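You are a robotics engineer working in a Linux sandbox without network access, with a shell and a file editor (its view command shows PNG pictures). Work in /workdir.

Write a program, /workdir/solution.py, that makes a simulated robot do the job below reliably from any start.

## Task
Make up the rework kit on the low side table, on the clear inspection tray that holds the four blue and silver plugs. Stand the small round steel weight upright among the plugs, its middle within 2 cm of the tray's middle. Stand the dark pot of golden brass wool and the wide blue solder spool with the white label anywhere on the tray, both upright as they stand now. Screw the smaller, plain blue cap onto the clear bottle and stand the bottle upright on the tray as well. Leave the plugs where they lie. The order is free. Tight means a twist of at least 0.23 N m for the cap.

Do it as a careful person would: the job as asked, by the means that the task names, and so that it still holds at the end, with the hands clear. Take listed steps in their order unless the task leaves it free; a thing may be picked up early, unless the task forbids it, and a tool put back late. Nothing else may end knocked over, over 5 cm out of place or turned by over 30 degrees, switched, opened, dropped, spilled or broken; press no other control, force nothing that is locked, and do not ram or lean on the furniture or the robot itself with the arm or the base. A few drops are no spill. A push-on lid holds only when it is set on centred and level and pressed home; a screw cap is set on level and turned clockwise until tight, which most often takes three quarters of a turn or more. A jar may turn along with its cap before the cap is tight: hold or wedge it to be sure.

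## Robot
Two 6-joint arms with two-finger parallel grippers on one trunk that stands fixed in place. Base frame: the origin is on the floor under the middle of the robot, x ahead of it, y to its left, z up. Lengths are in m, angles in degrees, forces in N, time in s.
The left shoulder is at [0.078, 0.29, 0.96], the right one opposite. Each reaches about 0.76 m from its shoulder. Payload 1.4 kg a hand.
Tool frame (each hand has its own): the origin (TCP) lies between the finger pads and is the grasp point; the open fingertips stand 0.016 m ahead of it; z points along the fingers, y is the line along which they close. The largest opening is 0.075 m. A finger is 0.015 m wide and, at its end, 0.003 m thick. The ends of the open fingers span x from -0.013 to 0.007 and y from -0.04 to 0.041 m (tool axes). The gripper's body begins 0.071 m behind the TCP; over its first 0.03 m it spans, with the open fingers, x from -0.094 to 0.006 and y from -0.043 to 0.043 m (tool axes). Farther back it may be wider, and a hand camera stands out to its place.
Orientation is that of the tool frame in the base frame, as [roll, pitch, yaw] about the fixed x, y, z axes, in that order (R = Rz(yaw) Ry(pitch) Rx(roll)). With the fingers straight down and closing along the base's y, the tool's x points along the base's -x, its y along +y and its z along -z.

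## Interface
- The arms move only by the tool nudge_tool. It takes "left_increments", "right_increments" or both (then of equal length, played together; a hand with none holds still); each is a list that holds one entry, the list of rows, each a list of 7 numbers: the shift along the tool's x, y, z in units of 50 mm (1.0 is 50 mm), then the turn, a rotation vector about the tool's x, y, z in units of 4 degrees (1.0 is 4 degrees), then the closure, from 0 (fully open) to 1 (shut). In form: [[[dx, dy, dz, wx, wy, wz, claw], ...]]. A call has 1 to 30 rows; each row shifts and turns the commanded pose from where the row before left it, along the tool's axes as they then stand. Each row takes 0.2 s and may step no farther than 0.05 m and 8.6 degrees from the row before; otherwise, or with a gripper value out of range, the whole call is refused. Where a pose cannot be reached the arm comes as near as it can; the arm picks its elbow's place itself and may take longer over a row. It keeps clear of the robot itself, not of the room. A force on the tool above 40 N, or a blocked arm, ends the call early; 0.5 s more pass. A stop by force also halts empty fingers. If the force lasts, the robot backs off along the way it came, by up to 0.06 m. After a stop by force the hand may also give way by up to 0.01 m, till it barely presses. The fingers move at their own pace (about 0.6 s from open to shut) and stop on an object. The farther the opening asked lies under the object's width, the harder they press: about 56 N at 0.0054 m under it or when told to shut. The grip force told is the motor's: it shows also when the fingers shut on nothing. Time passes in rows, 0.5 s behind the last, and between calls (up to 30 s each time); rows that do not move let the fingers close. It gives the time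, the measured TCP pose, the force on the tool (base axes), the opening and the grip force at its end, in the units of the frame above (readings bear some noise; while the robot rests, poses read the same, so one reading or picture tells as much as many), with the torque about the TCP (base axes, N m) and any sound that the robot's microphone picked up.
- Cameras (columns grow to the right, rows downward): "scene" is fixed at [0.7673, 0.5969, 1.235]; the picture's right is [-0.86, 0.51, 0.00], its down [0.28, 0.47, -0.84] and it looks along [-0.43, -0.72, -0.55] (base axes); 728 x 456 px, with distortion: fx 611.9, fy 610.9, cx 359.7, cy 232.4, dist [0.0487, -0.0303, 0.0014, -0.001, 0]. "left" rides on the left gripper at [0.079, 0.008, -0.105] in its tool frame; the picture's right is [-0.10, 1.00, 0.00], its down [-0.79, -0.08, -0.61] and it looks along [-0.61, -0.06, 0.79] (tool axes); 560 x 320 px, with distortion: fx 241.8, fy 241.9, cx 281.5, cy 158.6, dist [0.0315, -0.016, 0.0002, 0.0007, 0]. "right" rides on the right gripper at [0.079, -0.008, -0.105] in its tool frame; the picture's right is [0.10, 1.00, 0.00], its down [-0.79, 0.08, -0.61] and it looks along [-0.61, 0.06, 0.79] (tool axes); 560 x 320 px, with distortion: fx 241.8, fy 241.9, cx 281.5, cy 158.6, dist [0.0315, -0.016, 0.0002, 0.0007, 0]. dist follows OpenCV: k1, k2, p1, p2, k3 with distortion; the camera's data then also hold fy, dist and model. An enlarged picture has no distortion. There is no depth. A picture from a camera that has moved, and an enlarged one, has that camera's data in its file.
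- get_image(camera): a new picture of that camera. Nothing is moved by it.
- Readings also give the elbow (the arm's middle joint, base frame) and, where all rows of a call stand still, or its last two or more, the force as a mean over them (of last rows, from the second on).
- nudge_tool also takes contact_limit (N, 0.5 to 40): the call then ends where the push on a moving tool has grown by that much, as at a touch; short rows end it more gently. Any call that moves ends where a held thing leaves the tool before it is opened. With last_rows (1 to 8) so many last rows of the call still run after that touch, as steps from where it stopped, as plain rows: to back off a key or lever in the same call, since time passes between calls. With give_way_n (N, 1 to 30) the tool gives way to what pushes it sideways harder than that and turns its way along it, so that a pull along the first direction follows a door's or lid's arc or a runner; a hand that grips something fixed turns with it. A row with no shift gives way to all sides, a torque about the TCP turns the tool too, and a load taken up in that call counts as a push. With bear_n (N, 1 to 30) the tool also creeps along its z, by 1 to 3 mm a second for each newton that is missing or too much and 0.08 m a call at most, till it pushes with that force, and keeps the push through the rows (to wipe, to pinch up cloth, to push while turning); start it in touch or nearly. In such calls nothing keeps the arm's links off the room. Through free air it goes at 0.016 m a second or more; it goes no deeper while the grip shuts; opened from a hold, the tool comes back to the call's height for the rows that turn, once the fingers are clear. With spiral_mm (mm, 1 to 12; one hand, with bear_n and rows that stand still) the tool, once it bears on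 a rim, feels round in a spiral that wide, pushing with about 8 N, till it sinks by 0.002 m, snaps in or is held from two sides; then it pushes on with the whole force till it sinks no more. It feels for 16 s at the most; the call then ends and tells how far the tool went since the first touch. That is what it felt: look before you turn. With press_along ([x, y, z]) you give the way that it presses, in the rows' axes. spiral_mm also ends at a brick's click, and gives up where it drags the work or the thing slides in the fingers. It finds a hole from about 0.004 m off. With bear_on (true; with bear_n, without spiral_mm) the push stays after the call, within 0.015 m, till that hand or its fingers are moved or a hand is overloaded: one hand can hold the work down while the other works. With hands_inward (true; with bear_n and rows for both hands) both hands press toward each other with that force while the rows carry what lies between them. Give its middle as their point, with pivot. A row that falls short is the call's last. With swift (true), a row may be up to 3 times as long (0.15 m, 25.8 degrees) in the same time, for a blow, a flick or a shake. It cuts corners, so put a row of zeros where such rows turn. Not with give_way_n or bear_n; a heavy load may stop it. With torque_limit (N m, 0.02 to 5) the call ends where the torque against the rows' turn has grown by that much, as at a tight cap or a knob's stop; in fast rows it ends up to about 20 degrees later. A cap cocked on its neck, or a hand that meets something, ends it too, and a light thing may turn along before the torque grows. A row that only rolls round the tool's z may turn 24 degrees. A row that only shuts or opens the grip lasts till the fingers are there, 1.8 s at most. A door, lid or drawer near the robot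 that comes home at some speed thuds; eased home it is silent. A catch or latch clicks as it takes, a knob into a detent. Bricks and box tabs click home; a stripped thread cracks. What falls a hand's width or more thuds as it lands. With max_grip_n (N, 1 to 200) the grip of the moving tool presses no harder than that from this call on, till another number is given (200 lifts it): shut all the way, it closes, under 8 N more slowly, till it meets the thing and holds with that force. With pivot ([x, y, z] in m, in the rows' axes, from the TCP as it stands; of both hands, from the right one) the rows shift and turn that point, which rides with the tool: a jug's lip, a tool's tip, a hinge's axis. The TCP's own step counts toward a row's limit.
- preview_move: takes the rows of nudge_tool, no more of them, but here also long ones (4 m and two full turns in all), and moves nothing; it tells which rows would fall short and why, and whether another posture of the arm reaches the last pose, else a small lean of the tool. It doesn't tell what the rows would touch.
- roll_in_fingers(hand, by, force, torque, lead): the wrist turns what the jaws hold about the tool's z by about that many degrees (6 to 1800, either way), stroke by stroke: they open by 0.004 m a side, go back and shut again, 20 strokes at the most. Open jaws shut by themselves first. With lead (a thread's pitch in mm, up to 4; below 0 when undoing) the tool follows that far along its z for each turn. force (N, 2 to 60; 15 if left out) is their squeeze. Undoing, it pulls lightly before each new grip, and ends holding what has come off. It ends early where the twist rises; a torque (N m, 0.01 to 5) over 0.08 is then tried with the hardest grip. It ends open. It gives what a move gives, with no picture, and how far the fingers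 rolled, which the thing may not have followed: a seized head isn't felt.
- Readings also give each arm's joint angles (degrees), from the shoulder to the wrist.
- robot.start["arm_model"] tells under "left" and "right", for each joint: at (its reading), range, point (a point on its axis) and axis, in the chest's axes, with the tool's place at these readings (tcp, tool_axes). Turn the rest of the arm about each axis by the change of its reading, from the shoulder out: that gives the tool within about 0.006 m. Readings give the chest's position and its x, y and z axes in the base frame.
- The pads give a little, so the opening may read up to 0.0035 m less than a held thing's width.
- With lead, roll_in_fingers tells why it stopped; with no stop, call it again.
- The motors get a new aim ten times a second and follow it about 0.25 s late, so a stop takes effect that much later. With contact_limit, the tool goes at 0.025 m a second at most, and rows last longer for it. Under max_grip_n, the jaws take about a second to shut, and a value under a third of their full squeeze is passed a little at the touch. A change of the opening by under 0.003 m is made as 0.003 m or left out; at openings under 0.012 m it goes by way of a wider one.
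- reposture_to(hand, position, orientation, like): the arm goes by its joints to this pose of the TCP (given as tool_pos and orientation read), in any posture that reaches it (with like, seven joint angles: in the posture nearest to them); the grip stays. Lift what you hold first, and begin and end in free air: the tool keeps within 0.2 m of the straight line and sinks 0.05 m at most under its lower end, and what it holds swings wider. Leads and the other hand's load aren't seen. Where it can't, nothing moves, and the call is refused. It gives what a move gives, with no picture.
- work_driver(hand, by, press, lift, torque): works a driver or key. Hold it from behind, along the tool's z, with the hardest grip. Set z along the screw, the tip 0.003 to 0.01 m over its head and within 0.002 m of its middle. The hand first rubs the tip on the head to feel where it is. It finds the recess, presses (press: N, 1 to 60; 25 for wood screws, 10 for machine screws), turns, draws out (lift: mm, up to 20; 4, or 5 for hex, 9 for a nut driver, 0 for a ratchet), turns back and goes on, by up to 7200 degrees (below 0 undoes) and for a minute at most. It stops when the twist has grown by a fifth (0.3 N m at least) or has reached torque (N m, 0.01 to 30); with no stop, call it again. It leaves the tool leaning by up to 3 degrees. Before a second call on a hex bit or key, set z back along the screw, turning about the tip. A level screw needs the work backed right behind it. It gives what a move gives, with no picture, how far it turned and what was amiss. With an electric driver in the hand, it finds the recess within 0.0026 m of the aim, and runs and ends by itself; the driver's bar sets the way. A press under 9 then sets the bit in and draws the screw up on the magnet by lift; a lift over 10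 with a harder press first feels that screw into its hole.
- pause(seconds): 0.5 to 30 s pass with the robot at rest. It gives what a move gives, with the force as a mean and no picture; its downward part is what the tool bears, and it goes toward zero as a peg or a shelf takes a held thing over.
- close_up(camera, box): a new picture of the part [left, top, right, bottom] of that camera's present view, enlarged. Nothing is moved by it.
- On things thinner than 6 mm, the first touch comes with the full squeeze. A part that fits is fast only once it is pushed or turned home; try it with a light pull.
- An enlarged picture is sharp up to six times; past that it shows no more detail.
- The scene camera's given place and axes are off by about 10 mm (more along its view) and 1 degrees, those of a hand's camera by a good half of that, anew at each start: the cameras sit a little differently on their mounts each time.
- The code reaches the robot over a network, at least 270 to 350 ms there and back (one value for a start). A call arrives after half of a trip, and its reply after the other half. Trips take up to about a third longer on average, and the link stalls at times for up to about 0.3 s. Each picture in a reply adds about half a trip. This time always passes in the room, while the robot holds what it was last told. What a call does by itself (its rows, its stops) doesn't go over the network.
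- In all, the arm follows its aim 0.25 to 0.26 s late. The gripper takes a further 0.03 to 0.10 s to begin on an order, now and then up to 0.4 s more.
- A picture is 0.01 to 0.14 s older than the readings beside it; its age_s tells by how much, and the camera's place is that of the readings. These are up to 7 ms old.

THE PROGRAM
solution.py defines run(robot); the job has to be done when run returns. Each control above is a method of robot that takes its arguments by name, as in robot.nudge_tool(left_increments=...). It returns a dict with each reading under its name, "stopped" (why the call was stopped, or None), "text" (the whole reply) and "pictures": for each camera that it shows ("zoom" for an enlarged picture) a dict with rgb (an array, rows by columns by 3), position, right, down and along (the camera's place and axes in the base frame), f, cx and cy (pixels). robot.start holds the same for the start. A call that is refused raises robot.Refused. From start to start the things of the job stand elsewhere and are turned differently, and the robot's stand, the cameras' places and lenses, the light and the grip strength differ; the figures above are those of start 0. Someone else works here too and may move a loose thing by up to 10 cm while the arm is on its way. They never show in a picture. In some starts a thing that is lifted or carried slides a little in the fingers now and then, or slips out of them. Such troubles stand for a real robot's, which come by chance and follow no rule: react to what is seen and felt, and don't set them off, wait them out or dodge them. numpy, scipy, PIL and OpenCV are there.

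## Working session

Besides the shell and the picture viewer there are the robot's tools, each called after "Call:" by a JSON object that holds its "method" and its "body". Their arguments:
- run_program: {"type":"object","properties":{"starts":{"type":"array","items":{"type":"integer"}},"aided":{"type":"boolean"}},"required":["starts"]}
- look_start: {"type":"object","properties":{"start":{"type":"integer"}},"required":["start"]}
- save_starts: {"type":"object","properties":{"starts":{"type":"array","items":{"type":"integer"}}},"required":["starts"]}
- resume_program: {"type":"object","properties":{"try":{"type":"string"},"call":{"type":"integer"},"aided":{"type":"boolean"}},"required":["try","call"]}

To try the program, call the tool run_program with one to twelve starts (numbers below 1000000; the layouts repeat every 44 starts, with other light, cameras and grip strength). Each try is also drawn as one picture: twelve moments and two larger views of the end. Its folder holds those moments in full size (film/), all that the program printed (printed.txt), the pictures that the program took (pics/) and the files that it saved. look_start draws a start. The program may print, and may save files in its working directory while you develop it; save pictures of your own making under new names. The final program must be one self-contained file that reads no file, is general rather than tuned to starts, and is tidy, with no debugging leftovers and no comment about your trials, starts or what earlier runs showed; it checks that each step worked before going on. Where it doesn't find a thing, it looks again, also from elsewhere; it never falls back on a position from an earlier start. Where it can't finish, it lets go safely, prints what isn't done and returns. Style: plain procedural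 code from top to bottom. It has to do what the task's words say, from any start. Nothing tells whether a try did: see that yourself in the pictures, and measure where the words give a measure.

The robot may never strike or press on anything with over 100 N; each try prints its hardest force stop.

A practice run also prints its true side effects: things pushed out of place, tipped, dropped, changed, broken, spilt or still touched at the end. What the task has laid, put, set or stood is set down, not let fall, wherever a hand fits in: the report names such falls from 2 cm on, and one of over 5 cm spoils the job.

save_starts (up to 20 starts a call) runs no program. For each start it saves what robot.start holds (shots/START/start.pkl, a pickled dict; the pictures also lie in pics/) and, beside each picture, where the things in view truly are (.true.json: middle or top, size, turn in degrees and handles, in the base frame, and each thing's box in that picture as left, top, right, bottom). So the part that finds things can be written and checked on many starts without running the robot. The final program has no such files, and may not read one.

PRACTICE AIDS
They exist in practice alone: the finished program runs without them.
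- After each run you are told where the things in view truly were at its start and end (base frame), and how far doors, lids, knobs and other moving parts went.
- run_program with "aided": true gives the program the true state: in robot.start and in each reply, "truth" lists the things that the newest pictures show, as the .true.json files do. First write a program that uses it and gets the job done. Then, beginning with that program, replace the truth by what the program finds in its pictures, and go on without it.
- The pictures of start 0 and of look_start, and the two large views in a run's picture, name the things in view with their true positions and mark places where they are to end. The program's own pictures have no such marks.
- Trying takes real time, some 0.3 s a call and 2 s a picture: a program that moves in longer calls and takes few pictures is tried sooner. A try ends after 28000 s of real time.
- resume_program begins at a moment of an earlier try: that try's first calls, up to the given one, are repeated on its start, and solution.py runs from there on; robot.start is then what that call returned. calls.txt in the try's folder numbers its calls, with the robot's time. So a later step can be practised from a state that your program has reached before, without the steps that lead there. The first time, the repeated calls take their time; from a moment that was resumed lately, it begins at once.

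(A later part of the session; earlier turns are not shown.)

```bash
cd /workdir; cat src/a_head.py src/b_vision.py
```

```text
"""Makes up the rework kit on the inspection tray."""
import itertools

import cv2
import numpy as np
from scipy.spatial.transform import Rotation

# ----------------------------------------------------------------------------------------------
# Dimensions (metres and degrees)
# ----------------------------------------------------------------------------------------------
UP = np.array([0.0, 0.0, 1.0])
HANDS = ("left", "right")
CAMERAS = ("scene", *HANDS)
ARM_BASE = {"left": np.array([0.06, 0.3, 0.96]), "right": np.array([0.06, -0.3, 0.96])}
SHOULDER_OUT, UPPER_ARM, FOREARM, WRIST_LINK, ELBOW_BEND = 0.02, 0.264, 0.2522, 0.074, 13.75
WRIST_TO_TCP = np.array([0.0435, 0.0, 0.1666])
CAMERA_ON_TOOL = np.array([0.079, 0.0, -0.105])
FULL_OPENING = 0.075

TABLE_TOP = 0.66
TRAY_HALF = np.array([0.151, 0.106])
TRAY_FLOOR, TRAY_CROSS, TRAY_RIBS, TRAY_RIM, PLUG_TOP = 0.004, 0.01, 0.013, 0.016, 0.024
QUADRANTS = np.array([(a, b) for a in (-1, 1) for b in (-1, 1)])
PLUG_PLACES, BAYS = QUADRANTS * [0.04, 0.055], QUADRANTS * [0.098, 0.0515]

# The boxes that the tray and its plugs are made of: x and y of the middle, half sizes, top, and margin to keep.
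TRAY_PARTS = [(0, 0, *TRAY_HALF, TRAY_FLOOR, 0.002),
              (0, 0, TRAY_HALF[0], 0.002, TRAY_CROSS, 0.005), (0, 0, 0.002, TRAY_HALF[1], TRAY_CROSS, 0.005),
              *[(0, s * (TRAY_HALF[1] - 0.0025), TRAY_HALF[0], 0.0025, TRAY_RIM, 0.003) for s in (-1, 1)],
              *[(s * (TRAY_HALF[0] - 0.0025), 0, 0.0025, TRAY_HALF[1], TRAY_RIM, 0.003) for s in (-1, 1)],
              *[(x, y, 0.0095, 0.025, PLUG_TOP, 0.005) for x, y in PLUG_PLACES]]

# The inspection machine, from the floor under its drawer's knob; x points into it. Its reel and
# its stiff tape hang over the side table.
KNOB_HEIGHT, CABINET_TOP, CABINET_HALF, TAPE_HALF = 0.652, 0.727, 0.307, 0.012
REEL = np.array([-0.428, 0.118, 1.175])
END_PLATE = np.array([(-0.105, 0.064, 0.855), (-0.01, 0.064, 0.876)])
TAPE = np.array([(-0.428, 0.127, 1.067), (-0.374, 0.126, 1.008), (-0.312, 0.117, 0.956), (-0.232, 0.099, 0.92),
                 (-0.127, 0.08, 0.882), (-0.041, 0.063, 0.876), (0.1, 0.055, 0.874)])

# Each round thing is a stack of drums: radius, bottom, top.
DRUMS = {
    "cap": [(0.0235, 0.0, 0.026)],
    "spool": [(0.0338, 0.037, 0.04), (0.0338, 0.0, 0.003), (0.029, 0.003, 0.037)],
    "pot": [(0.0275, 0.0, 0.025), (0.02, 0.025, 0.036)],
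    "weight": [(0.0158, 0.0, 0.027), (0.0096, 0.036, 0.043), (0.005, 0.027, 0.036)],
    "bottle": [(0.0343, 0.0, 0.09), (0.018, 0.113, 0.136), (0.029, 0.09, 0.113)],
    "capped bottle": [(0.0343, 0.0, 0.09), (0.0235, 0.118, 0.144), (0.029, 0.09, 0.113)],
}
THINGS = list(DRUMS) + ["tray"]

# Picture planes, and the drums whose outline shows in them: drum, plane, contrast (0: either way).
GREY, BLUE, GOLD = 0, 1, 2
OUTLINES = {
    "cap": [(0, BLUE, 1)],
    "spool": [(0, BLUE, 1), (1, BLUE, 1)],
    "pot": [(0, GREY, -1)],
    "weight": [(0, GREY, 0), (1, GREY, 0)],
    "bottle": [(0, GREY, 0)],
    "capped bottle": [(0, GREY, 0), (1, BLUE, 1)],
}
# An outline's score in one picture that chance alone may give, and the evidence that makes a find.
CHANCE = {"cap": 0.5, "spool": 0.48, "pot": 0.55, "weight": 0.26, "bottle": 0.26, "capped bottle": 0.42,
          "tray": 0.3, "machine": 0.25}
FOUND = 0.35

# All that the program knows: the robot, its last readings, the estimate and its covariance, ...
job = {}


# ----------------------------------------------------------------------------------------------
# Geometry of the arms
# ----------------------------------------------------------------------------------------------
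def turn(vector):
    return Rotation.from_rotvec(vector).as_matrix()


def turn_vector(matrix):
    return Rotation.from_matrix(matrix).as_rotvec()


def level(angle):
    """The level unit vector(s) at this angle (radians) from the x axis."""
    return np.stack([np.cos(angle), np.sin(angle), np.zeros_like(angle, dtype=float)], -1)


def unit(vector):
    return vector / (np.linalg.norm(vector, axis=-1, keepdims=True) + 1e-12)


def tool_axes(heading, tilt):
    """Fingers leaning from straight down toward the heading, closing along a level line."""
    ahead, lean = level(np.radians(heading)), np.radians(np.asarray(tilt, float))[..., None]
    z = ahead * np.sin(lean) - UP * np.cos(lean)
    y = np.cross(UP, ahead)
    return np.stack([np.cross(y, z), y, z], -1)


def pose_of(way):
    """A way is a tool pose with level jaws, as x, y, z, heading and tilt."""
    return way[..., :3], tool_axes(way[..., 3], way[..., 4])


def way_of(position, axes):
    ahead = np.cross(axes[:, 1], UP)
    return np.r_[position, np.degrees([np.arctan2(ahead[1], ahead[0]), np.arctan2(axes[:, 2] @ ahead, -axes[2, 2])])]


def shifted(ways, lift, back=0.0):
    """Ways raised, and drawn back against their heading."""
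    shifts = np.asarray(lift)[..., None] * UP - np.asarray(back)[..., None] * level(np.radians(ways[..., 3]))
    return np.concatenate([ways[..., :3] + shifts, ways[..., 3:]], -1)


def rolled(way, angles):
    """A way turned clockwise about the vertical by each of these angles."""
    return way - np.outer(angles, [0, 0, 0, 1, 0])


def bearing(hand, points):
    offset = points[..., :3] - ARM_BASE[hand]
    return np.degrees(np.arctan2(offset[..., 1], offset[..., 0]))


def other_hand(hand):
    return HANDS[1 - HANDS.index(hand)]


def posture(hand, position, axes):
    """Inverse kinematics for one pose or many: joint angles, joint places and joint axes."""
    wrist = position - axes @ WRIST_TO_TCP
    base = ARM_BASE[hand] + 0 * wrist
    swing = np.arctan2((wrist - base)[..., 1], (wrist - base)[..., 0])
    out, across, z = level(swing), level(swing + np.pi / 2), axes[..., 2] + 0 * wrist
    side = (z * across).sum(-1)
    link = unit(z - side[..., None] * across)
    shoulder, fourth = base + SHOULDER_OUT * out, wrist - WRIST_LINK * link
    far, high = ((fourth - shoulder) * out).sum(-1), (fourth - shoulder)[..., 2]
    cosine = (far ** 2 + high ** 2 - UPPER_ARM ** 2 - FOREARM ** 2) / (2 * UPPER_ARM * FOREARM)
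    bend = np.arccos(np.clip(cosine, -1, 1))
    lift = np.arctan2(far, high) - np.arctan2(FOREARM * np.sin(bend), UPPER_ARM + FOREARM * np.cos(bend))
    elbow = shoulder + UPPER_ARM * (np.sin(lift)[..., None] * out + np.cos(lift)[..., None] * UP)
    pitch = np.arctan2((link * out).sum(-1), link[..., 2]) % (2 * np.pi)
    fifth = np.cross(across, link)
    roll = np.arctan2((axes[..., 0] * np.cross(z, fifth)).sum(-1), (axes[..., 0] * fifth).sum(-1))
    bend = bend + np.radians(ELBOW_BEND)
    angles = np.degrees(np.stack([swing, lift, bend, pitch - lift - bend, -np.arcsin(side), roll], -1))
    places = np.stack([base, shoulder, elbow, fourth, wrist, wrist], -2)
    directions = np.stack([UP + 0 * wrist, across, across, across, fifth, z], -2)
    return angles, places, directions


def read_pose(hand):
    """The tool's pose as the motors tell it."""
    reading = job["reading"]
    axes = Rotation.from_euler("xyz", reading[hand + "_orientation"], degrees=True).as_matrix()
    return np.array(reading[hand + "_tool_pos"], float), axes


# ----------------------------------------------------------------------------------------------
# The estimate: errors of the arms and cameras, and the poses of the things, with one covariance
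# ----------------------------------------------------------------------------------------------
SPREADS = {"scene": [0.012] * 3 + [0.02] * 3}
for _hand in HANDS:
    SPREADS[_hand + " joints"] = np.radians([1.0, 2.0, 2.0, 3.0, 3.0, 4.0])
    SPREADS[_hand + " play"] = np.radians([0.15, 0.12, 0.15, 0.25, 0.25, 0.25])
    SPREADS[_hand + " sag"] = np.radians([1.0, 1.0, 1.0])
    SPREADS[_hand + " mount"] = [0.005] * 3 + [0.009] * 3
for _name in THINGS:
    SPREADS[_name] = [0.03, 0.03, 0.0003, 0.002, 0.002, 0.1 if _name == "tray" else 0.002]
_ends = np.cumsum([len(spread) for spread in SPREADS.values()])
SLOT = {key: slice(end - len(SPREADS[key]), end) for key, end in zip(SPREADS, _ends)}
STATE_SIZE = _ends[-1]
USUAL_SAG = np.radians([0.7, 0.5, 2.0])


def reset_estimate():
    job.update(state=np.zeros(STATE_SIZE), axes={}, known=set(), held={}, lost={}, fallen=set(), imagined={})
    job["cover"] = np.diag(np.concatenate(list(SPREADS.values())) ** 2)
    for hand in HANDS:
        job["state"][SLOT[hand + " sag"]] = USUAL_SAG


def loosen(key, spread):
    """Forgets how this part of the estimate hangs on the others, and gives it a new spread."""
    job["cover"][SLOT[key], :] = 0
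    job["cover"][:, SLOT[key]] = 0
    job["cover"][SLOT[key], SLOT[key]] = np.diag(np.square(spread))


def widen(key, spread):
    job["cover"][SLOT[key], SLOT[key]] += np.diag(np.square(spread))


def frame_of(name):
    """The frame in which a thing's pose is kept: the tool's while it is held, else the base's."""
    return true_pose(job["held"][name]) if name in job["held"] else (np.zeros(3), np.eye(3))


def put(name, position, axes=np.eye(3), spread=None):
    """Enters a thing into the estimate at this pose of its foot."""
    origin, frame = frame_of(name)
    job["state"][SLOT[name]] = np.r_[(position - origin) @ frame, np.zeros(3)]
    job["axes"][name] = frame.T @ axes
    loosen(name, SPREADS[name] if spread is None else spread)
    job["known"].add(name)
    job["lost"].pop(name, None)


def own_pose(name):
    state = job["state"][SLOT[name]]
    return state[:3].copy(), turn(state[3:]) @ job["axes"][name]


def place_of(name):
    origin, frame = frame_of(name)
    return origin + frame @ own_pose(name)[0]


def axes_of(name):
    return frame_of(name)[1] @ own_pose(name)[1]


def lean_of(name):
    return np.degrees(np.arccos(min(axes_of(name)[2, 2], 1.0)))


def standing():
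    return [name for name in THINGS if name in job["known"] and name not in job["held"]]


def load_of(hand):
    return [name for name, holder in job["held"].items() if holder == hand]


def joint_errors(hand, position, axes):
    """For one pose or many: the joints' errors, the loads that make three of them sag, their places and axes."""
    state = job["state"]
    _, places, directions = posture(hand, position, axes)
    hand_mass, arm_mass = position - axes @ [0.04, 0, 0.15], places[..., 2:4, :].mean(-2)
    levers = sum(weights * (mass[..., None, :] - places[..., 1:4, :])
                 for mass, weights in ((hand_mass, 1.2), (arm_mass, np.array([[1.5], [1.5], [0]]))))
    load = (levers * np.cross(directions[..., 1:4, :], UP)).sum(-1)
    errors = state[SLOT[hand + " joints"]] + state[SLOT[hand + " play"]] + 0 * places[..., 0]
    errors[..., 1:4] += state[SLOT[hand + " sag"]] * load
    return errors, load, places, directions


def as_read(hand, positions, axes):
    """Near enough, the poses that the motors read when the tool is truly at these."""
    errors, _, places, directions = joint_errors(hand, positions, axes)
    spins = -errors[..., None] * directions
    return positions + np.cross(spins, positions[:, None] - places).sum(1), turn(spins.sum(1)) @ axes


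def arm_error(hand, position, axes):
    """The rigid motion (turn, shift) from a read pose to the true one, and its derivatives."""
    errors, load, places, directions = joint_errors(hand, position, axes)
    spin, shift, twists = np.eye(3), np.zeros(3), np.zeros((6, 6))
    for j in range(6):
        place, direction = spin @ places[j] + shift, spin @ directions[j]
        twists[:, j] = np.r_[np.cross(place, direction), direction]
        step = turn(direction * errors[j])
        spin, shift = step @ spin, step @ (shift - place) + place
    slopes = np.zeros((6, STATE_SIZE))
    slopes[:, SLOT[hand + " joints"]] = slopes[:, SLOT[hand + " play"]] = twists
    slopes[:, SLOT[hand + " sag"]] = twists[:, 1:4] * load
    return spin, shift, slopes


def true_pose(hand):
    position, axes = read_pose(hand)
    spin, shift, _ = arm_error(hand, position, axes)
    return spin @ position + shift, spin @ axes


def present_way(hand):
    return way_of(*true_pose(hand))


def motor_pose(hand, position, axes):
    """The pose that the motors have to read for the tool to be truly at this one."""
    read = position, axes
    for _ in range(4):
        spin, shift, _ = arm_error(hand, *read)
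        read = spin.T @ (position - shift), spin.T @ axes
    return read


def camera_pose(view):
    """A view's true place and axes, and the derivatives of its twist by the estimate."""
    state, camera = job["state"], view["camera"]
    if np.array_equal(state, view.get("posed by")):
        return view["pose"]
    if camera == "scene":
        key, frame = "scene", np.eye(3)
        spin, shift, slopes = np.eye(3), np.zeros(3), np.zeros((6, STATE_SIZE))
    else:
        key, frame = camera + " mount", view["tool"][1]
        spin, shift, slopes = arm_error(camera, *view["tool"])
    error = state[SLOT[key]]
    eye = spin @ (view["place"] + frame @ error[:3]) + shift
    axes = spin @ turn(frame @ error[3:]) @ view["axes"]
    frame = spin @ frame
    slopes[:, SLOT[key]] = np.block([[frame, np.cross(eye, frame.T).T], [np.zeros((3, 3)), frame]])
    view["posed by"], view["pose"] = state.copy(), (eye, axes, slopes)
    return view["pose"]


# ----------------------------------------------------------------------------------------------
# Pictures, and the outlines that the things are expected to show in them
# ----------------------------------------------------------------------------------------------
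def make_view(camera, picture):
    """An undistorted picture with its planes and with the camera's pose as read."""
    rgb, f = picture["rgb"], picture["f"]
    covered = np.zeros(rgb.shape[:2], np.uint8)
    if "dist" in picture:
        lens = np.array([[f, 0, picture["cx"]], [0, picture["fy"], picture["cy"]], [0, 0, 1]])
        square = np.array([[f, 0, picture["cx"]], [0, f, picture["cy"]], [0, 0, 1]])
        maps = cv2.initUndistortRectifyMap(lens, np.array(picture["dist"], float), None, square,
                                           rgb.shape[1::-1], cv2.CV_32FC1)
        rgb = cv2.remap(rgb, *maps, cv2.INTER_LINEAR, borderMode=cv2.BORDER_REPLICATE)
        covered = cv2.remap(covered, *maps, cv2.INTER_NEAREST, borderValue=1)
    smooth = cv2.GaussianBlur(rgb.astype(np.float32), (0, 0), 0.7)
    smooth *= 170 / max(np.percentile(smooth.mean(2), 90), 60)
    red, green, blue = cv2.split(smooth)
    planes = cv2.merge([(red + green + blue) / 3, np.maximum(blue - np.maximum(red, green), 0),
                        np.maximum(np.minimum(red, 1.3 * green) - 1.3 * blue, 0)])
    u, _, vt = np.linalg.svd(np.array([picture["right"], picture["down"], picture["along"]]).T)
    view = {"camera": camera, "planes": planes, "border": covered, "covered": covered.copy(), "fields": {},
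            "f": f, "centre": np.array([picture["cx"], picture["cy"]]),
            "place": np.array(picture["position"], float), "axes": u @ vt}
    if camera != "scene":
        view["tool"], view["opening"] = read_pose(camera), job["reading"][camera + "_grip_width"]
< truncated lines 335-456 >
... DRUMS[name][1:2]}.get(name, DRUMS[name]):
            if other != drum:
                rows = rows[~behind_drum(rows[:, :3], near, other, -0.0003)]
        parts.append(rows)
    if name == "pot":
        rows = ring(0.0232, 0.0255, 24, GOLD, 1)
        parts.append(rows[~behind_drum(rows[:, :3], near, DRUMS[name][1], 0.0)])
    if name == "bottle":
        parts += [ring(0.0169, 0.136, 48, GREY, -1, 0.0022)]
        parts += flanks((0.018, 0.115), (0.018, 0.134), 4, near, GREY, 0)
        parts += flanks((0.0308, 0.099), (0.0195, 0.111), 4, near, GREY, 0)
    return placed(np.vstack(parts), position, axes)


def behind_machine(points, eye):
    middles, axes, halves = job["machine boxes"]
    eyes, slowness = (eye - middles[:, None]) @ axes, 1 / ((points - eye) @ axes + 1e-12)
    centres, spans = -eyes * slowness, halves[:, None] * abs(slowness)
    return (np.maximum((centres - spans).max(2), 0) < np.minimum((centres + spans).min(2), 1)).any(0)


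def unhidden(points, eye, name):
    """Which points of one thing the machine and the other things leave in sight."""
    free, rays = np.ones(len(points), bool), unit(points - eye)
    if "machine" in job and name != "machine":
        free = ~behind_machine(points, eye)
    for other in job["known"] - {name, "tray"}:
        position, axes = place_of(other), axes_of(other)
        for drum in DRUMS[other]:
            middle = position + axes[:, 2] * (drum[1] + drum[2]) / 2 - eye
            if middle @ middle - (rays @ middle).max(initial=0) ** 2 < 0.06 ** 2:
                free &= ~behind_drum((points - position) @ axes, (eye - position) @ axes, drum, 0.002)
    return free


def in_picture(view, rows, pose):
    """Pixels, outward normals and pixels per metre across the outline, for outline rows."""
    pixels, depth = project(view, rows[:, :3], pose)
    along = project(view, rows[:, :3] + 1e-4 * rows[:, 3:6], pose)[0] - pixels
    normals = unit(along[:, ::-1] * [1, -1])
    across = ((project(view, rows[:, :3] + 1e-4 * rows[:, 6:9], pose)[0] - pixels) * normals).sum(1) / 1e-4
    return pixels, normals * np.where(across < 0, -1, 1)[:, None], abs(across), depth


def is_covered(view, pixels):
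    return sample(view["covered"], pixels, 1) > 0


def cover_robot(view):
    """Marks the parts of the picture that the robot itself fills."""
    pose = camera_pose(view)
    covered = view["covered"]
    covered[:3], covered[-3:], covered[:, :3], covered[:, -3:] = 1, 1, 1, 1
    for hand in HANDS:
        position, axes = true_pose(hand)
        if hand == view["camera"]:
            slack = 0.0015 + 2 * np.sqrt(job["cover"].diagonal()[SLOT[hand + " mount"]][:3].max())
            y = view["opening"] / 2
            blocks = [[(x, s * (y + out), z) for x, out, z in FINGER_CORNERS] for s in (-1, 1)]
            blocks.append(list(itertools.product((-0.094, 0.007), (-0.06, 0.06), (-0.057, -0.08))))
            for corners in blocks:
                hull = cv2.convexHull(project(view, position + np.array(corners) @ axes.T, pose)[0].astype(np.int32))
                cv2.fillConvexPoly(covered, hull, 1)
                cv2.polylines(covered, [hull], True, 1, int(2 * slack * view["f"] / 0.13) + 1)
        else:
            centres, radii = arm_spheres(hand, position[None], axes[None], FULL_OPENING)
            pixels, depths = project(view, centres[0], pose)
            for pixel, depth, radius in zip(pixels, depths, radii):
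                if depth > 0.05:
                    cv2.circle(covered, pixel.astype(int).tolist(), int(view["f"] * (radius + 0.008) / depth), 1, -1)


# ----------------------------------------------------------------------------------------------
# Finding things by their outlines, and refining the estimate from their edges
# ----------------------------------------------------------------------------------------------
def edge_fields(view, blur):
    """Edge directions in thousandths, widened by the blur: signed for each plane, then unsigned for grey."""
    blur = 2 ** (round(2 * np.log2(max(blur, 1.0))) / 2)
    scale = min(1.415 / blur, 1.0)
    if blur not in view["fields"]:
        planes = cv2.GaussianBlur(view["planes"], (0, 0), blur / 3)
        gx, gy = (cv2.Sobel(planes, cv2.CV_32F, a, 1 - a) * (view["covered"] == 0)[..., None] / 8 for a in (1, 0))
        x, y = gx[..., GREY], gy[..., GREY]
        gx, gy, squares = (cv2.GaussianBlur(cv2.resize(image, None, fx=scale, fy=scale, interpolation=cv2.INTER_AREA),
                                            (0, 0), blur * scale)
                           for image in (gx, gy, cv2.merge([x * x + y * y, x * x - y * y, 2 * x * y])))
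        size = np.sqrt(gx ** 2 + gy ** 2 + (7 / blur) ** 2)
        fields = [-np.dstack([gx[..., k], gy[..., k]]) / size[..., k, None] for k in (GREY, BLUE, GOLD)]
        fields.append(squares[..., 1:] / (squares[..., :1] + 6.25 / blur))
        view["fields"][blur] = [np.int16(1000 * field) for field in fields]
    return view["fields"][blur], scale


def agreement(view, rows, pixels, normals, blur):
    """How well the picture's edges run along outline rows put at these pixels (sets by rows)."""
    (fields, scale), result = edge_fields(view, blur), np.zeros(pixels.shape[:2], np.float32)
    unsigned = (rows[:, 10] == 0) | (rows[:, 11] > 0)
    doubled = np.column_stack([normals[:, 0] ** 2 - normals[:, 1] ** 2, 2 * normals[:, 0] * normals[:, 1]])
    wanted = np.float32(np.where(unsigned[:, None], doubled, normals * rows[:, 10:11]) / 1000)
    kinds = np.where(unsigned, 3, rows[:, 9])
    for kind, field in enumerate(fields):
        chosen = kinds == kind
        if chosen.any():
            values = sample(field, (pixels[:, chosen] + 0.5) * scale - 0.5)
            result[:, chosen] = values[..., 0] * wanted[chosen, 0] + values[..., 1] * wanted[chosen, 1]
    return result


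def match(view, name, positions, axes=np.eye(3), step=0.0025):
    """Score and share in sight of a thing at each of these neighbouring positions."""
    pose, middle = camera_pose(view), positions.mean(0)
    rows = outline(name, pose[0], middle, axes)
    if not len(rows):
        return np.zeros((2, len(positions)))
    free = unhidden(rows[:, :3], pose[0], name)
    if name == "machine" and (middle - pose[0]) @ axes[:, 0] < 0.05:
        free &= rows[:, 2] > CABINET_TOP + 0.01
    _, normals, _, depth = in_picture(view, rows, pose)
    pixels = project(view, rows[None, :, :3] + (positions - middle)[:, None], pose)[0]
    shows = ~is_covered(view, pixels) & free & (depth > 0.04)
    blur = 0.6 * step * view["f"] / max(np.median(depth), 0.05)
    total = (agreement(view, rows, pixels, normals, blur) * shows).sum(1)
    return total / np.maximum(shows.sum(1), 0.6 * len(rows)), shows.mean(1)


def evidence(views, name, positions, axes, step):
    """By how much the views' scores pass what chance gives, each counting as far as it has the thing in sight."""
    scores, shares = np.array([match(view, name, positions, axes, step) for view in views]).transpose(1, 0, 2)
    return (scores - CHANCE[name] * np.minimum(shares / 0.6, 1)).sum(0)


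def grid(centre, reach, step):
    ticks = np.arange(-reach, reach + 1e-9, step)
    return centre + np.array([(x, y, 0) for x in ticks for y in ticks])


def resting(name, points, axes):
    """The feet of a thing, turned by these axes, where it rests with its middle over each point."""
    radius, middle = DRUMS[name][0][0], max(drum[2] for drum in DRUMS[name]) / 2
    feet = (points - middle * axes[:, 2]) * [1, 1, 0]
    rims = np.vstack([ring(radius, height, 48, 0, 0)[:, :3] for height in (0, DRUMS[name][0][2])]) @ axes.T
    feet[:, 2] = TABLE_TOP - rims[:, 2].min()
    if "tray" in job["known"]:
        rims = rims[rims[:, 2] < rims[:, 2].min() + PLUG_TOP]
        offsets = np.float32((feet[:, None] + rims - place_of("tray")) @ axes_of("tray"))
        for x, y, a, b, top, _ in TRAY_PARTS:
            over = (abs(offsets[..., 0] - x) < a) & (abs(offsets[..., 1] - y) < b)
            feet[:, 2] = np.maximum(feet[:, 2], np.where(over, TABLE_TOP + top - rims[:, 2], 0).max(1))
    return feet


def search(views, name, centre, reach, axes, step):
    """The best evidence for a round thing at rest within reach of a centre, and its foot and axes there.

    It is more likely to be at the centre itself, and less likely to be perched on the tray's rim or on a plug.
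    """
    best = (-np.inf, centre, axes)
    tiles, lowest = int(np.ceil(reach / 0.03)), TABLE_TOP + DRUMS[name][0][0] * np.hypot(*axes[:2, 2])
    for middle in grid(centre, reach * (1 - 1 / tiles), 2 * reach / tiles):
        feet = resting(name, grid(middle, reach / tiles, step), axes)
        feet = feet[has_room(name, feet, -0.01)]
        if len(feet):
            scores = evidence(views, name, feet, axes, step) + 0.25 * (np.linalg.norm((feet - centre)[:, :2], axis=1) < 0.007)
            scores -= 20 * np.maximum(feet[:, 2] - lowest - TRAY_CROSS, 0)
            best = max(best, (scores.max(), feet[scores.argmax()], axes), key=lambda found: found[0])
    return best


def has_room(name, feet, gap):
    """Which feet leave this gap between a thing and the other round things."""
    free = np.ones(len(feet), bool)
    for other in set(standing()) - {name, "tray"}:
        free &= np.linalg.norm((feet - place_of(other))[:, :2], axis=1) > DRUMS[name][0][0] + DRUMS[other][0][0] + gap
    return free


def predict(view, names):
    """Outline rows in sight, their pixels, normals, scales and derivatives, and whose they are."""
    pose = eye, axes, twists = camera_pose(view)
    parts = []
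    for index, name in enumerate(names):
        if name == "fingers":
            hand, rows = view["camera"], placed(finger_outline(view["opening"]), *true_pose(view["camera"]))
        else:
            hand, rows = job["held"].get(name), outline(name, eye, place_of(name), axes_of(name))
        rows = rows[unhidden(rows[:, :3], eye, name) & ((rows[:, :3] - eye) @ axes[:, 2] > 0.04)]
        points = rows[:, :3]
        relative = (arm_error(hand, *read_pose(hand))[2] if hand else 0) - twists
        motion = relative[:3] + np.cross(relative[3:].T, points[:, None]).transpose(0, 2, 1)
        if name != "fingers":
            frame = frame_of(name)[1]
            spins = np.cross(frame.T, (points - place_of(name))[:, None]).transpose(0, 2, 1)
            motion[:, :, SLOT[name]] = np.concatenate([frame + 0 * spins, spins], 2)
        local, motion = (points - eye) @ axes, axes.T @ motion
        slopes = (motion[:, :2] - (local[:, :2] / local[:, 2:])[..., None] * motion[:, 2:]) * view["f"]
        parts.append((rows, *in_picture(view, rows, pose), slopes / local[:, 2, None, None], np.full(len(rows), index)))
    return [np.concatenate(column) for column in zip(*parts)]


def align(view, names, rounds=5):
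    """Moves the estimate, within its covariance, to where the outlines best meet the picture."""
    start, root = job["state"].copy(), np.linalg.cholesky(job["cover"])
    random, best = np.random.default_rng(0), np.zeros(STATE_SIZE)
    for narrowing in 0.45 ** np.arange(rounds):
        rows, pixels, normals, _, _, slopes, owner = predict(view, names)
        if not len(rows):
            break
        shifts = slopes.reshape(-1, STATE_SIZE) @ root
        _, sizes, ways = np.linalg.svd(shifts / np.sqrt(len(rows)), full_matrices=False)
        if sizes[0] * narrowing < 0.7:
            break
        ways = ways[:10]
        draws = 1.3 * narrowing * random.standard_normal((4000 if sizes[0] * narrowing > 5 else 800, len(ways))) @ ways
        draws[0] = 0
        moved = np.float32(pixels) + (np.float32(draws) @ np.float32(shifts.T)).reshape(len(draws), -1, 2)
        fits = agreement(view, rows, moved, normals, min(sizes[0] * narrowing / 4, 4))
        if "fingers" not in names:
            fits *= ~is_covered(view, moved)
        scores = (fits * np.where(rows[:, 9] == GREY, 0.5, 1.0)).sum(1) - 0.7 * ((best + draws) ** 2).sum(1)
        best = best + draws[scores.argmax()]
        job["state"] = start + root @ best


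def edge_offsets(view, rows, pixels, normals, scale, reach):
    """How far outward of each outline row the picture's edge lies, and whether there is one."""
    ticks = np.arange(-reach - 0.5, reach + 0.6, 0.5)
    is_line = rows[:, 11:] > 0
    gap = np.where(is_line, rows[:, 11:] * scale[:, None] / 2 + 1.2, 1.0)
    each = np.arange(len(rows))
    inner, middle, outer = (sample(view["planes"], pixels[:, None] + (ticks + k * gap)[..., None] * normals[:, None])
                            [each, :, rows[:, 9].astype(int)] for k in (-1, 0, 1))
    response = np.where(is_line, middle - (inner + outer) / 2, inner - outer)
    response = np.where(rows[:, 10:11] == 0, abs(response), response * rows[:, 10:11])
    peak = np.argmax((response * np.exp(-0.5 * (ticks / reach) ** 2))[:, 1:-1], 1) + 1
    before, top, after = (response[each, peak + k] for k in (-1, 0, 1))
    offsets = ticks[peak] + 0.25 * np.clip((before - after) / np.minimum(before - 2 * top + after, -1e-6), -3, 3)
    return offsets, top > 5


def refine(view, names, start):
    """One update of the estimate and its covariance from the edges of the named things."""
    prior = np.linalg.inv(job["cover"])
    extra = 3 * len(names)
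    for share in (1.0, 0.7, 0.5, 0.35, 0.25):
        rows, pixels, normals, scale, depth, slopes, owner = predict(view, names)
        if not len(rows):
            return
        per_mm = view["f"] / np.median(depth) / 1000
        reach = max(share * max(4 * per_mm, 4), 2)
        offsets, usable = edge_offsets(view, rows, pixels, normals, scale, reach)
        is_finger = np.array(names)[owner] == "fingers"
        usable &= is_finger | ~is_covered(view, pixels)
        # Each thing's outline may also lie a little wide or to one side in this one picture.
        bias = np.zeros((len(rows), len(names), 3))
        bias[np.arange(len(rows)), owner] = np.column_stack([rows[:, 11] == 0, normals])
        bias *= (0.25 + 0.0002 * view["f"] / depth)[:, None, None]
        design = np.hstack([(slopes * normals[..., None]).sum(1), bias.reshape(len(rows), -1)])
        noise = (0.6 + 0.0004 * view["f"] / depth) * np.where((rows[:, 10] == 0) | (rows[:, 11] > 0.003), 2.5, 1)
        known = np.block([[prior, np.zeros((STATE_SIZE, extra))], [np.zeros((extra, STATE_SIZE)), np.eye(extra)]])
        pull, step = known @ np.r_[start - job["state"], np.zeros(extra)], np.zeros(STATE_SIZE + extra)
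        for slack in reach * np.array([1.0, 0.6, 0.4, 0.3]):
            misfit = (offsets - design @ step) / np.maximum(slack, noise)
            weighted = design.T * (usable / (1 + misfit ** 2) ** 2 / noise ** 2)
            step = np.linalg.solve(weighted @ design + known, weighted @ offsets + pull)
        job["state"] = job["state"] + step[:STATE_SIZE]
    cover = np.linalg.inv(weighted @ design + known)[:STATE_SIZE, :STATE_SIZE]
    job["cover"] = (cover + cover.T) / 2
```

```bash
cd /workdir; sed -n 1,135p src/b_vision.py | sed -n 25,135p; cat src/c_body.py
```

```text
            "place": np.array(picture["position"], float), "axes": u @ vt}
    if camera != "scene":
        view["tool"], view["opening"] = read_pose(camera), job["reading"][camera + "_grip_width"]
    return view


def project(view, points, pose=None):
    """Pixels and depths of points in a view."""
    eye, axes = (pose or camera_pose(view))[:2]
    local = (points - eye) @ axes
    return view["f"] * local[..., :2] / np.maximum(local[..., 2:], 0.01) + view["centre"], local[..., 2]


def sample(image, pixels, outside=0.0):
    """Bilinear samples of an image at an array of pixels."""
    flat = np.ascontiguousarray(pixels, np.float32).reshape(-1, 2)
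    padded = np.zeros((len(flat) // 1024 * 1024 + 1024, 2), np.float32)
    padded[:len(flat)] = flat
    values = cv2.remap(image, padded.reshape(-1, 1024, 2), None, cv2.INTER_LINEAR, borderValue=(outside,) * 4)
    return values.reshape(len(padded), -1)[:len(flat)].reshape(pixels.shape[:-1] + image.shape[2:])


def stroke(points, tangents, outward, plane, contrast, width=0.0):
    """Rows of an outline. With a width it is a light or dark line, without one a step."""
    count = np.ones((len(points), 1))
    return np.hstack([points, tangents * count, outward * count, count * [plane, contrast, width]])


def straight(start, end, count, outward, plane, contrast, width=0.0):
    start, end = np.array(start, float), np.array(end, float)
    points = start + np.outer((np.arange(count) + 0.5) / count, end - start)
    return stroke(points, unit(end - start), np.array(outward, float), plane, contrast, width)


def ring(radius, height, count, plane, contrast, width=0.0):
    angles = np.arange(count) * 2 * np.pi / count
    return stroke(radius * level(angles) + height * UP, level(angles + np.pi / 2), level(angles),
                  plane, contrast, width)


def flanks(lower, upper, count, eye, plane, contrast):
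    """The two side lines of a cone between two (radius, height) circles, seen from the eye."""
    slope = (upper[0] - lower[0]) / (upper[1] - lower[1])
    cosine = (lower[0] + slope * (eye[2] - lower[1])) / (np.hypot(eye[0], eye[1]) + 1e-9)
    sides = [level(np.arctan2(eye[1], eye[0]) + s * np.arccos(cosine)) for s in (-1, 1) if abs(cosine) < 1]
    return [straight(lower[0] * n + lower[1] * UP, upper[0] * n + upper[1] * UP, count, n, plane, contrast)
            for n in sides]


def drum_outline(drum, eye, plane, contrast, ends=(0, 1)):
    radius, heights = drum[0], drum[1:]
    count = int(radius * 1500) + 12
    parts = []
    for end in ends:
        rows, facing = ring(radius, heights[end], count, plane, contrast), 2 * end - 1
        wall_shows = ((eye - rows[:, :3]) * rows[:, 6:9]).sum(1) > 0
        rows[:, 8] = facing
        parts.append(rows[wall_shows != (end == 1 and eye[2] > heights[1])])
    steep = np.hypot(eye[0], eye[1]) / np.linalg.norm(eye)
    count = int((heights[1] - heights[0]) * steep * count / (2 * np.pi * radius))
    return parts + (flanks((radius, heights[0]), (radius, heights[1]), count, eye, plane, contrast) if count else [])


def tray_outline():
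    a, b = TRAY_HALF - 0.0025
    parts = [straight((-a, 0, TRAY_RIBS), (a, 0, TRAY_RIBS), 18, (0, 1, 0), GREY, 1, 0.004),
             straight((0, -b, TRAY_RIBS), (0, b, TRAY_RIBS), 12, (1, 0, 0), GREY, 1, 0.004)]
    for s in (-1, 1):
        parts.append(straight((-a, s * b, TRAY_RIM), (a, s * b, TRAY_RIM), 18, (0, s, 0), GREY, 1, 0.005))
        parts.append(straight((s * a, -b, TRAY_RIM), (s * a, b, TRAY_RIM), 12, (s, 0, 0), GREY, 1, 0.005))
    for x, y in PLUG_PLACES:
        parts.append(straight((x, y - 0.013, PLUG_TOP), (x, y + 0.013, PLUG_TOP), 5, (1, 0, 0), BLUE, 1, 0.007))
        parts += [straight((x - 0.002, y + s * 0.0152, PLUG_TOP), (x + 0.002, y + s * 0.0152, PLUG_TOP), 1,
                           (0, s, 0), BLUE, 1) for s in (-1, 1)]
    return np.vstack(parts)


def machine_outline():
    half, knob = CABINET_HALF, KNOB_HEIGHT
    parts = [straight((0.012, -half, CABINET_TOP), (0.012, half, CABINET_TOP), 36, UP, GREY, 1)]
    for s in (-1, 1):
        parts += [straight((0.012, s * half, CABINET_TOP), (0.012, s * half, 0.5), 9, (0, s, 0), GREY, 1),
                  straight((0, s * 0.016, knob - 0.01), (0, s * 0.016, knob + 0.01), 6, (0, s, 0), GREY, -1),
                  straight((0, -0.01, knob + s * 0.016), (0, 0.01, knob + s * 0.016), 6, s * UP, GREY, -1)]
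        parts += [straight(a + [0, s * TAPE_HALF, 0], b + [0, s * TAPE_HALF, 0], 4, (0, s, 0), GREY, 1)
                  for a, b in zip(TAPE[:-2], TAPE[1:-1])]
    return np.vstack(parts)


def finger_outline(opening):
    parts = []
    for s in (-1, 1):
        y = s * opening / 2
        parts += [straight((0.006, y + s * 0.0027, 0.012), (0.006, y + s * 0.0064, -0.01), 10, (0, s, 0), GREY, -1),
                  straight((0.006, y + s * 0.008, -0.015), (0.006, y + s * 0.0202, -0.045), 10, (0, s, 0), GREY, -1),
                  straight((0.0045, y + s * 0.0007, 0.0157), (0.0045, y + s * 0.0017, 0.0157), 3, (0, 0, 1), GREY, -1),
                  straight((-0.0155, y, 0.006), (-0.036, y, -0.0245), 10, (0, -s, 0), GREY, -1)]
    return np.vstack(parts)


def behind_drum(points, eye, drum, margin):
    """Which points the drum hides from the eye; all in the drum's own frame."""
    ray = eye - points
    a, b = (ray[:, :2] ** 2).sum(1) + 1e-12, (points[:, :2] * ray[:, :2]).sum(1)
    square = b * b - a * ((points[:, :2] ** 2).sum(1) - (drum[0] + margin) ** 2)
    root = np.sqrt(np.maximum(square, 0))
    ends = (np.array(drum[1:])[:, None] - points[:, 2]) / np.where(ray[:, 2] == 0, 1e-9, ray[:, 2])
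    enters = np.maximum.reduce([(-b - root) / a, ends.min(0), 0 * a + 1e-3])
    return (square > 0) & (enters < np.minimum.reduce([(root - b) / a, ends.max(0), 0 * a + 1]))




# ----------------------------------------------------------------------------------------------
# Clearances
# ----------------------------------------------------------------------------------------------
JOINT_RANGES = np.array([[-110, -88, ELBOW_BEND, -88, -88, -118], [110, 118, 175, 88, 88, 118]])
JOINT_MARGINS = np.array([5, 5, 10, 6, 6, 7])
AMPLE_ROOM, ARM_SPHERES = 2.5, 13
STRIP_PAD = np.array([0.005, 0.006, 0.003])

# Corners of a finger: x, y outward of its pad, z.
FINGER_CORNERS = [(0.005, 0.0, 0.016), (-0.008, 0.0, 0.016), (-0.014, 0.0, 0.009), (0.005, 0.003, 0.016),
                  (0.006, 0.0, -0.06), (0.006, 0.024, -0.055), (-0.06, 0.0, -0.06), (-0.06, 0.02, -0.06)]


# A finger flares toward its base: z, x of its back edge, and its thickness.
FINGER_PROFILE = [(0.014, -0.008, 0.003), (0.005, -0.016, 0.004), (-0.005, -0.025, 0.006), (-0.016, -0.035, 0.009),
                  (-0.03, -0.048, 0.014), (-0.045, -0.066, 0.02), (-0.06, -0.092, 0.024)]
FINGER_EDGE = [(-0.024, -0.039, 0.012), (-0.038, -0.054, 0.017), (-0.047, -0.068, 0.02), (-0.052, -0.08, 0.022),
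               (-0.057, -0.092, 0.023), (-0.065, -0.092, 0.023)]


def hand_spheres(opening):
    """Rows of x, y, z and radius that fill the hand, in the tool's frame."""
    finger = [(x, thick / 2, z, thick / 2) for z, back, thick in FINGER_PROFILE
              for x in np.linspace(back + thick / 2, 0.006 - thick / 2, 4)]
    finger += [(back, y, z, 0.004) for z, back, thick in FINGER_EDGE for y in (0.004, thick - 0.004)]
    rows = [(x, s * (opening / 2 + y), z, r) for s in (-1, 1) for x, y, z, r in finger]
    rows += [(x, y, -0.08, 0.012) for x in (-0.082, -0.056, -0.03, -0.005) for y in (-0.032, 0.0, 0.032)]
    rows += [(-0.089, y, -0.075, 0.005) for y in (-0.039, -0.016, 0.016, 0.039)] + [(-0.083, 0.0, -0.098, 0.013)]
    rows += [(-0.0435, 0.0, z, 0.033) for z in (-0.11, -0.14, -0.17)]
    rows += [(x, 0.0, -0.119, 0.008) for x in (0.0, 0.02, 0.04, 0.06)] + [(0.08, 0.0, -0.124, 0.013)]
    rows += [(x, y, z, r) for x, z, r in ((0.092, -0.117, 0.008), (0.081, -0.108, 0.012)) for y in (-0.012, 0.012)]
    return np.array(rows)


def arm_spheres(hand, positions, axes, opening):
    """Centres (poses by spheres) and radii of spheres that fill an arm and its hand."""
    _, places, directions = posture(hand, positions, axes)
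    shoulder, elbow, fourth, wrist = (places[:, j] for j in (1, 2, 3, 4))
    crook = elbow + 0.045 * np.cross(unit(fourth - elbow), directions[:, 2])
    links = [(shoulder + t * (elbow - shoulder), 0.04) for t in (0.25, 0.5, 0.75, 1.0)]
    links += [(crook + t * (fourth - crook), 0.04) for t in np.linspace(0, 1, 6)]
    links += [((fourth + wrist) / 2, 0.04), (wrist - 0.055 * directions[:, 4], 0.036),
              ((fourth + wrist) / 2 - 0.04 * directions[:, 4], 0.036)]
    rows = hand_spheres(opening)
    centres = positions[:, None] + rows[:, :3] @ axes.transpose(0, 2, 1)
    return (np.concatenate([centres, np.stack([centre for centre, _ in links], 1)], 1),
            np.r_[rows[:, 3], [radius for _, radius in links]])


def block(low, high, margin, origin=np.zeros(3), axes=np.eye(3), is_round=False):
    """An obstacle: a box, or a cylinder along its z, and the margin to keep from it."""
    low, high = np.array(low, float), np.array(high, float)
    return origin + axes @ (low + high) / 2, axes, (high - low) / 2, margin, is_round


def put_machine(origin, axes):
    """Keeps the machine's solid parts (cabinet, channel, reel, end plate, tape) and the space that the rest takes."""
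    space = [block(low, high, 0.018, origin, axes) for low, high in (
        ((0.04, -0.32, 0.0), (1.0, 0.32, 1.5)), ((-0.47, 0.165, 1.13), (0.1, 0.26, 1.45)),
        ((-0.15, 0.165, 0.95), (0.1, 0.26, 1.45)))]
    blocks = [block(low, high, 0.018, origin, axes) for low, high in (
        ((0.0, -0.32, 0.0), (1.0, 0.32, 0.74)), ((-0.018, 0.025, 0.838), (0.1, 0.108, 0.88)))]
    hub = origin + axes @ REEL, axes @ turn([-np.pi / 2, 0, 0])
    blocks += [block((-r, -r, near), (r, r, 0.045), 0.018, *hub, True) for r, near in ((0.105, -0.02), (0.015, -0.09))]
    for a, b, half in [(*END_PLATE, 0.042), *((a, b, TAPE_HALF) for a, b in zip(TAPE, TAPE[1:]))]:
        along = unit(b - a)
        across = unit(np.cross(UP, along))
        frame = axes @ np.column_stack([along, across, np.cross(along, across)])
        size = np.array([np.linalg.norm(b - a), half, 0.0])
        blocks.append(block(-size * [0, 1, 0] - STRIP_PAD, size + STRIP_PAD, 0.013, origin + axes @ a, frame))
    job["machine"] = blocks + space
    job["machine boxes"] = [np.array(column) for column in zip(*blocks)][:3]


def obstacles(ignore):
    """The table, the robot's stand, the machine and the things. Unfound things may stand anywhere."""
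    floor = TABLE_TOP + max([0.146 if "bottle" in name else 0.06 for name in job["lost"]], default=0)
    blocks = [block((0.2, -1, 0), (1.5, 1, floor), 0.002), block((-0.13, -0.435, 0.79), (0.16, 0.435, 0.86), 0.012),
              block((-0.1, -0.1, 0), (0.11, 0.1, 0.8), 0.012), block((-0.07, -0.035, 0.8), (0.02, 0.035, 1.6), 0.012)]
    poses = {name: (place_of(name), axes_of(name)) for name in standing() if name not in ignore}
    poses.update({name: (foot, np.eye(3)) for name, foot in job["imagined"].items()})
    for name, pose in poses.items():
        if name == "tray":
            blocks += [block((x - a, y - b, 0), (x + a, y + b, top), margin, *pose) for x, y, a, b, top, margin in TRAY_PARTS]
        else:
            margin = 0.009 if "bottle" in name else 0.006
            blocks += [block((-r, -r, low), (r, r, high), margin, *pose, True) for r, low, high in DRUMS[name]]
    return blocks + job["machine"]


def load_spheres(name):
    """Spheres, in the tool's frame, that fill a held thing."""
    position, axes = own_pose(name)
    radius, _, top = DRUMS[name][0]
    rows = [(*((radius - 0.004) * n + z * UP), 0.004) for n in level(np.arange(12) * np.pi / 6)
            for z in np.linspace(0.004, top - 0.004, 2 + int(top / 0.04))] + [(0, 0, 0.004, 0.004)]
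    return np.array([(*(position + axes @ row[:3]), row[3]) for row in rows])


def sphere_gaps(centres, radii, others, other_radii):
    """The least gap between each pose's spheres and one other set of spheres."""
    gaps, radii = np.full(len(centres), np.inf), radii + np.zeros(centres.shape[:2])
    near = (abs(centres - np.clip(centres, others.min(0), others.max(0))).max(2) < radii + 0.07).any(1)
    centres, radii, others, other_radii = (np.float32(a) for a in (centres[near], radii[near], others, other_radii))
    square = (centres ** 2).sum(-1)[..., None] + (others ** 2).sum(-1) - 2 * centres @ others.T
    gaps[near] = (np.sqrt(np.maximum(square, 0)) - radii[..., None] - other_radii).min((-1, -2))
    return gaps


def read_room(hand, positions, axes, opening, other_pose):
    """The robot keeps its arms apart as they are read: for each pose that gap, in units of its margin."""
    others, other_radii = arm_spheres(other_hand(hand), *as_read(other_hand(hand), *other_pose), FULL_OPENING)
    gaps = sphere_gaps(*arm_spheres(hand, *as_read(hand, positions, axes), opening), others[0], other_radii)
    return (gaps + 0.01) / 0.022


def room(hand, ways, opening, ignore=(), extra=0.0, in_transit=False, other_way=None):
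    """For each way the tightest clearance, in units of its margin: under 1 it is too tight.

    In transit the hand's load counts too, and so does the other arm, where it is or else at the way given.
    """
    if len(ways) > 1 and ways.size > 5 * 600:
        halves = zip(np.array_split(ways, 2), np.array_split(extra + 0 * ways[..., 0], 2))
        return np.concatenate([room(hand, half, opening, ignore, more, in_transit, other_way) for half, more in halves])
    positions, axes = pose_of(ways.reshape(-1, 5))
    angles = posture(hand, positions, axes)[0] - np.degrees(joint_errors(hand, positions, axes)[0])
    result = (np.minimum(angles - JOINT_RANGES[0], JOINT_RANGES[1] - angles) / JOINT_MARGINS).min(1)
    chosen = np.flatnonzero(result > 0)
    centres, radii = arm_spheres(hand, positions[chosen], axes[chosen], opening)
    from_base = np.linalg.norm((centres - ARM_BASE[hand])[:, :-ARM_SPHERES, :2], axis=2).min(1)
    result[chosen] = np.minimum(result[chosen], (from_base - 0.075) / 0.02)
    for name in load_of(hand) if in_transit else []:
        rows = load_spheres(name)
        centres = np.hstack([centres, positions[chosen, None] + rows[:, :3] @ axes[chosen].transpose(0, 2, 1)])
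        radii = np.r_[radii, rows[:, 3]]
    radii = radii + (extra + 0 * ways[..., 0]).reshape(-1, 1)[chosen]
    ratios = np.full(radii.shape, AMPLE_ROOM)
    for middle, frame, half, margin, is_round in obstacles(ignore):
        reach = abs(frame) @ half + AMPLE_ROOM * margin
        near = abs(centres[..., 2] - middle[2]) < reach[2] + radii
        over = abs((centres[near] - middle) @ frame)
        over = (np.column_stack([np.hypot(over[:, 0], over[:, 1]), over[:, 2]]) - half[1:]) if is_round else over - half
        gaps = np.linalg.norm(np.maximum(over, 0), axis=1) + np.minimum(over.max(1), 0) - radii[near]
        ratios[near] = np.minimum(ratios[near], gaps / margin)
    result[chosen] = np.minimum(result[chosen], ratios.min(1))
    if in_transit:
        other_pose = pose_of((present_way(other_hand(hand)) if other_way is None else other_way)[None])
        others, other_radii = arm_spheres(other_hand(hand), *other_pose, FULL_OPENING)
        gaps = sphere_gaps(centres, radii, others[0], other_radii)
        result[chosen] = np.minimum(result[chosen], gaps / 0.008)
        near = chosen[gaps < 0.08]
        if len(near):
            result[near] = np.minimum(result[near], read_room(hand, positions[near], axes[near], opening, other_pose))
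    return result.reshape(ways.shape[:-1])
```

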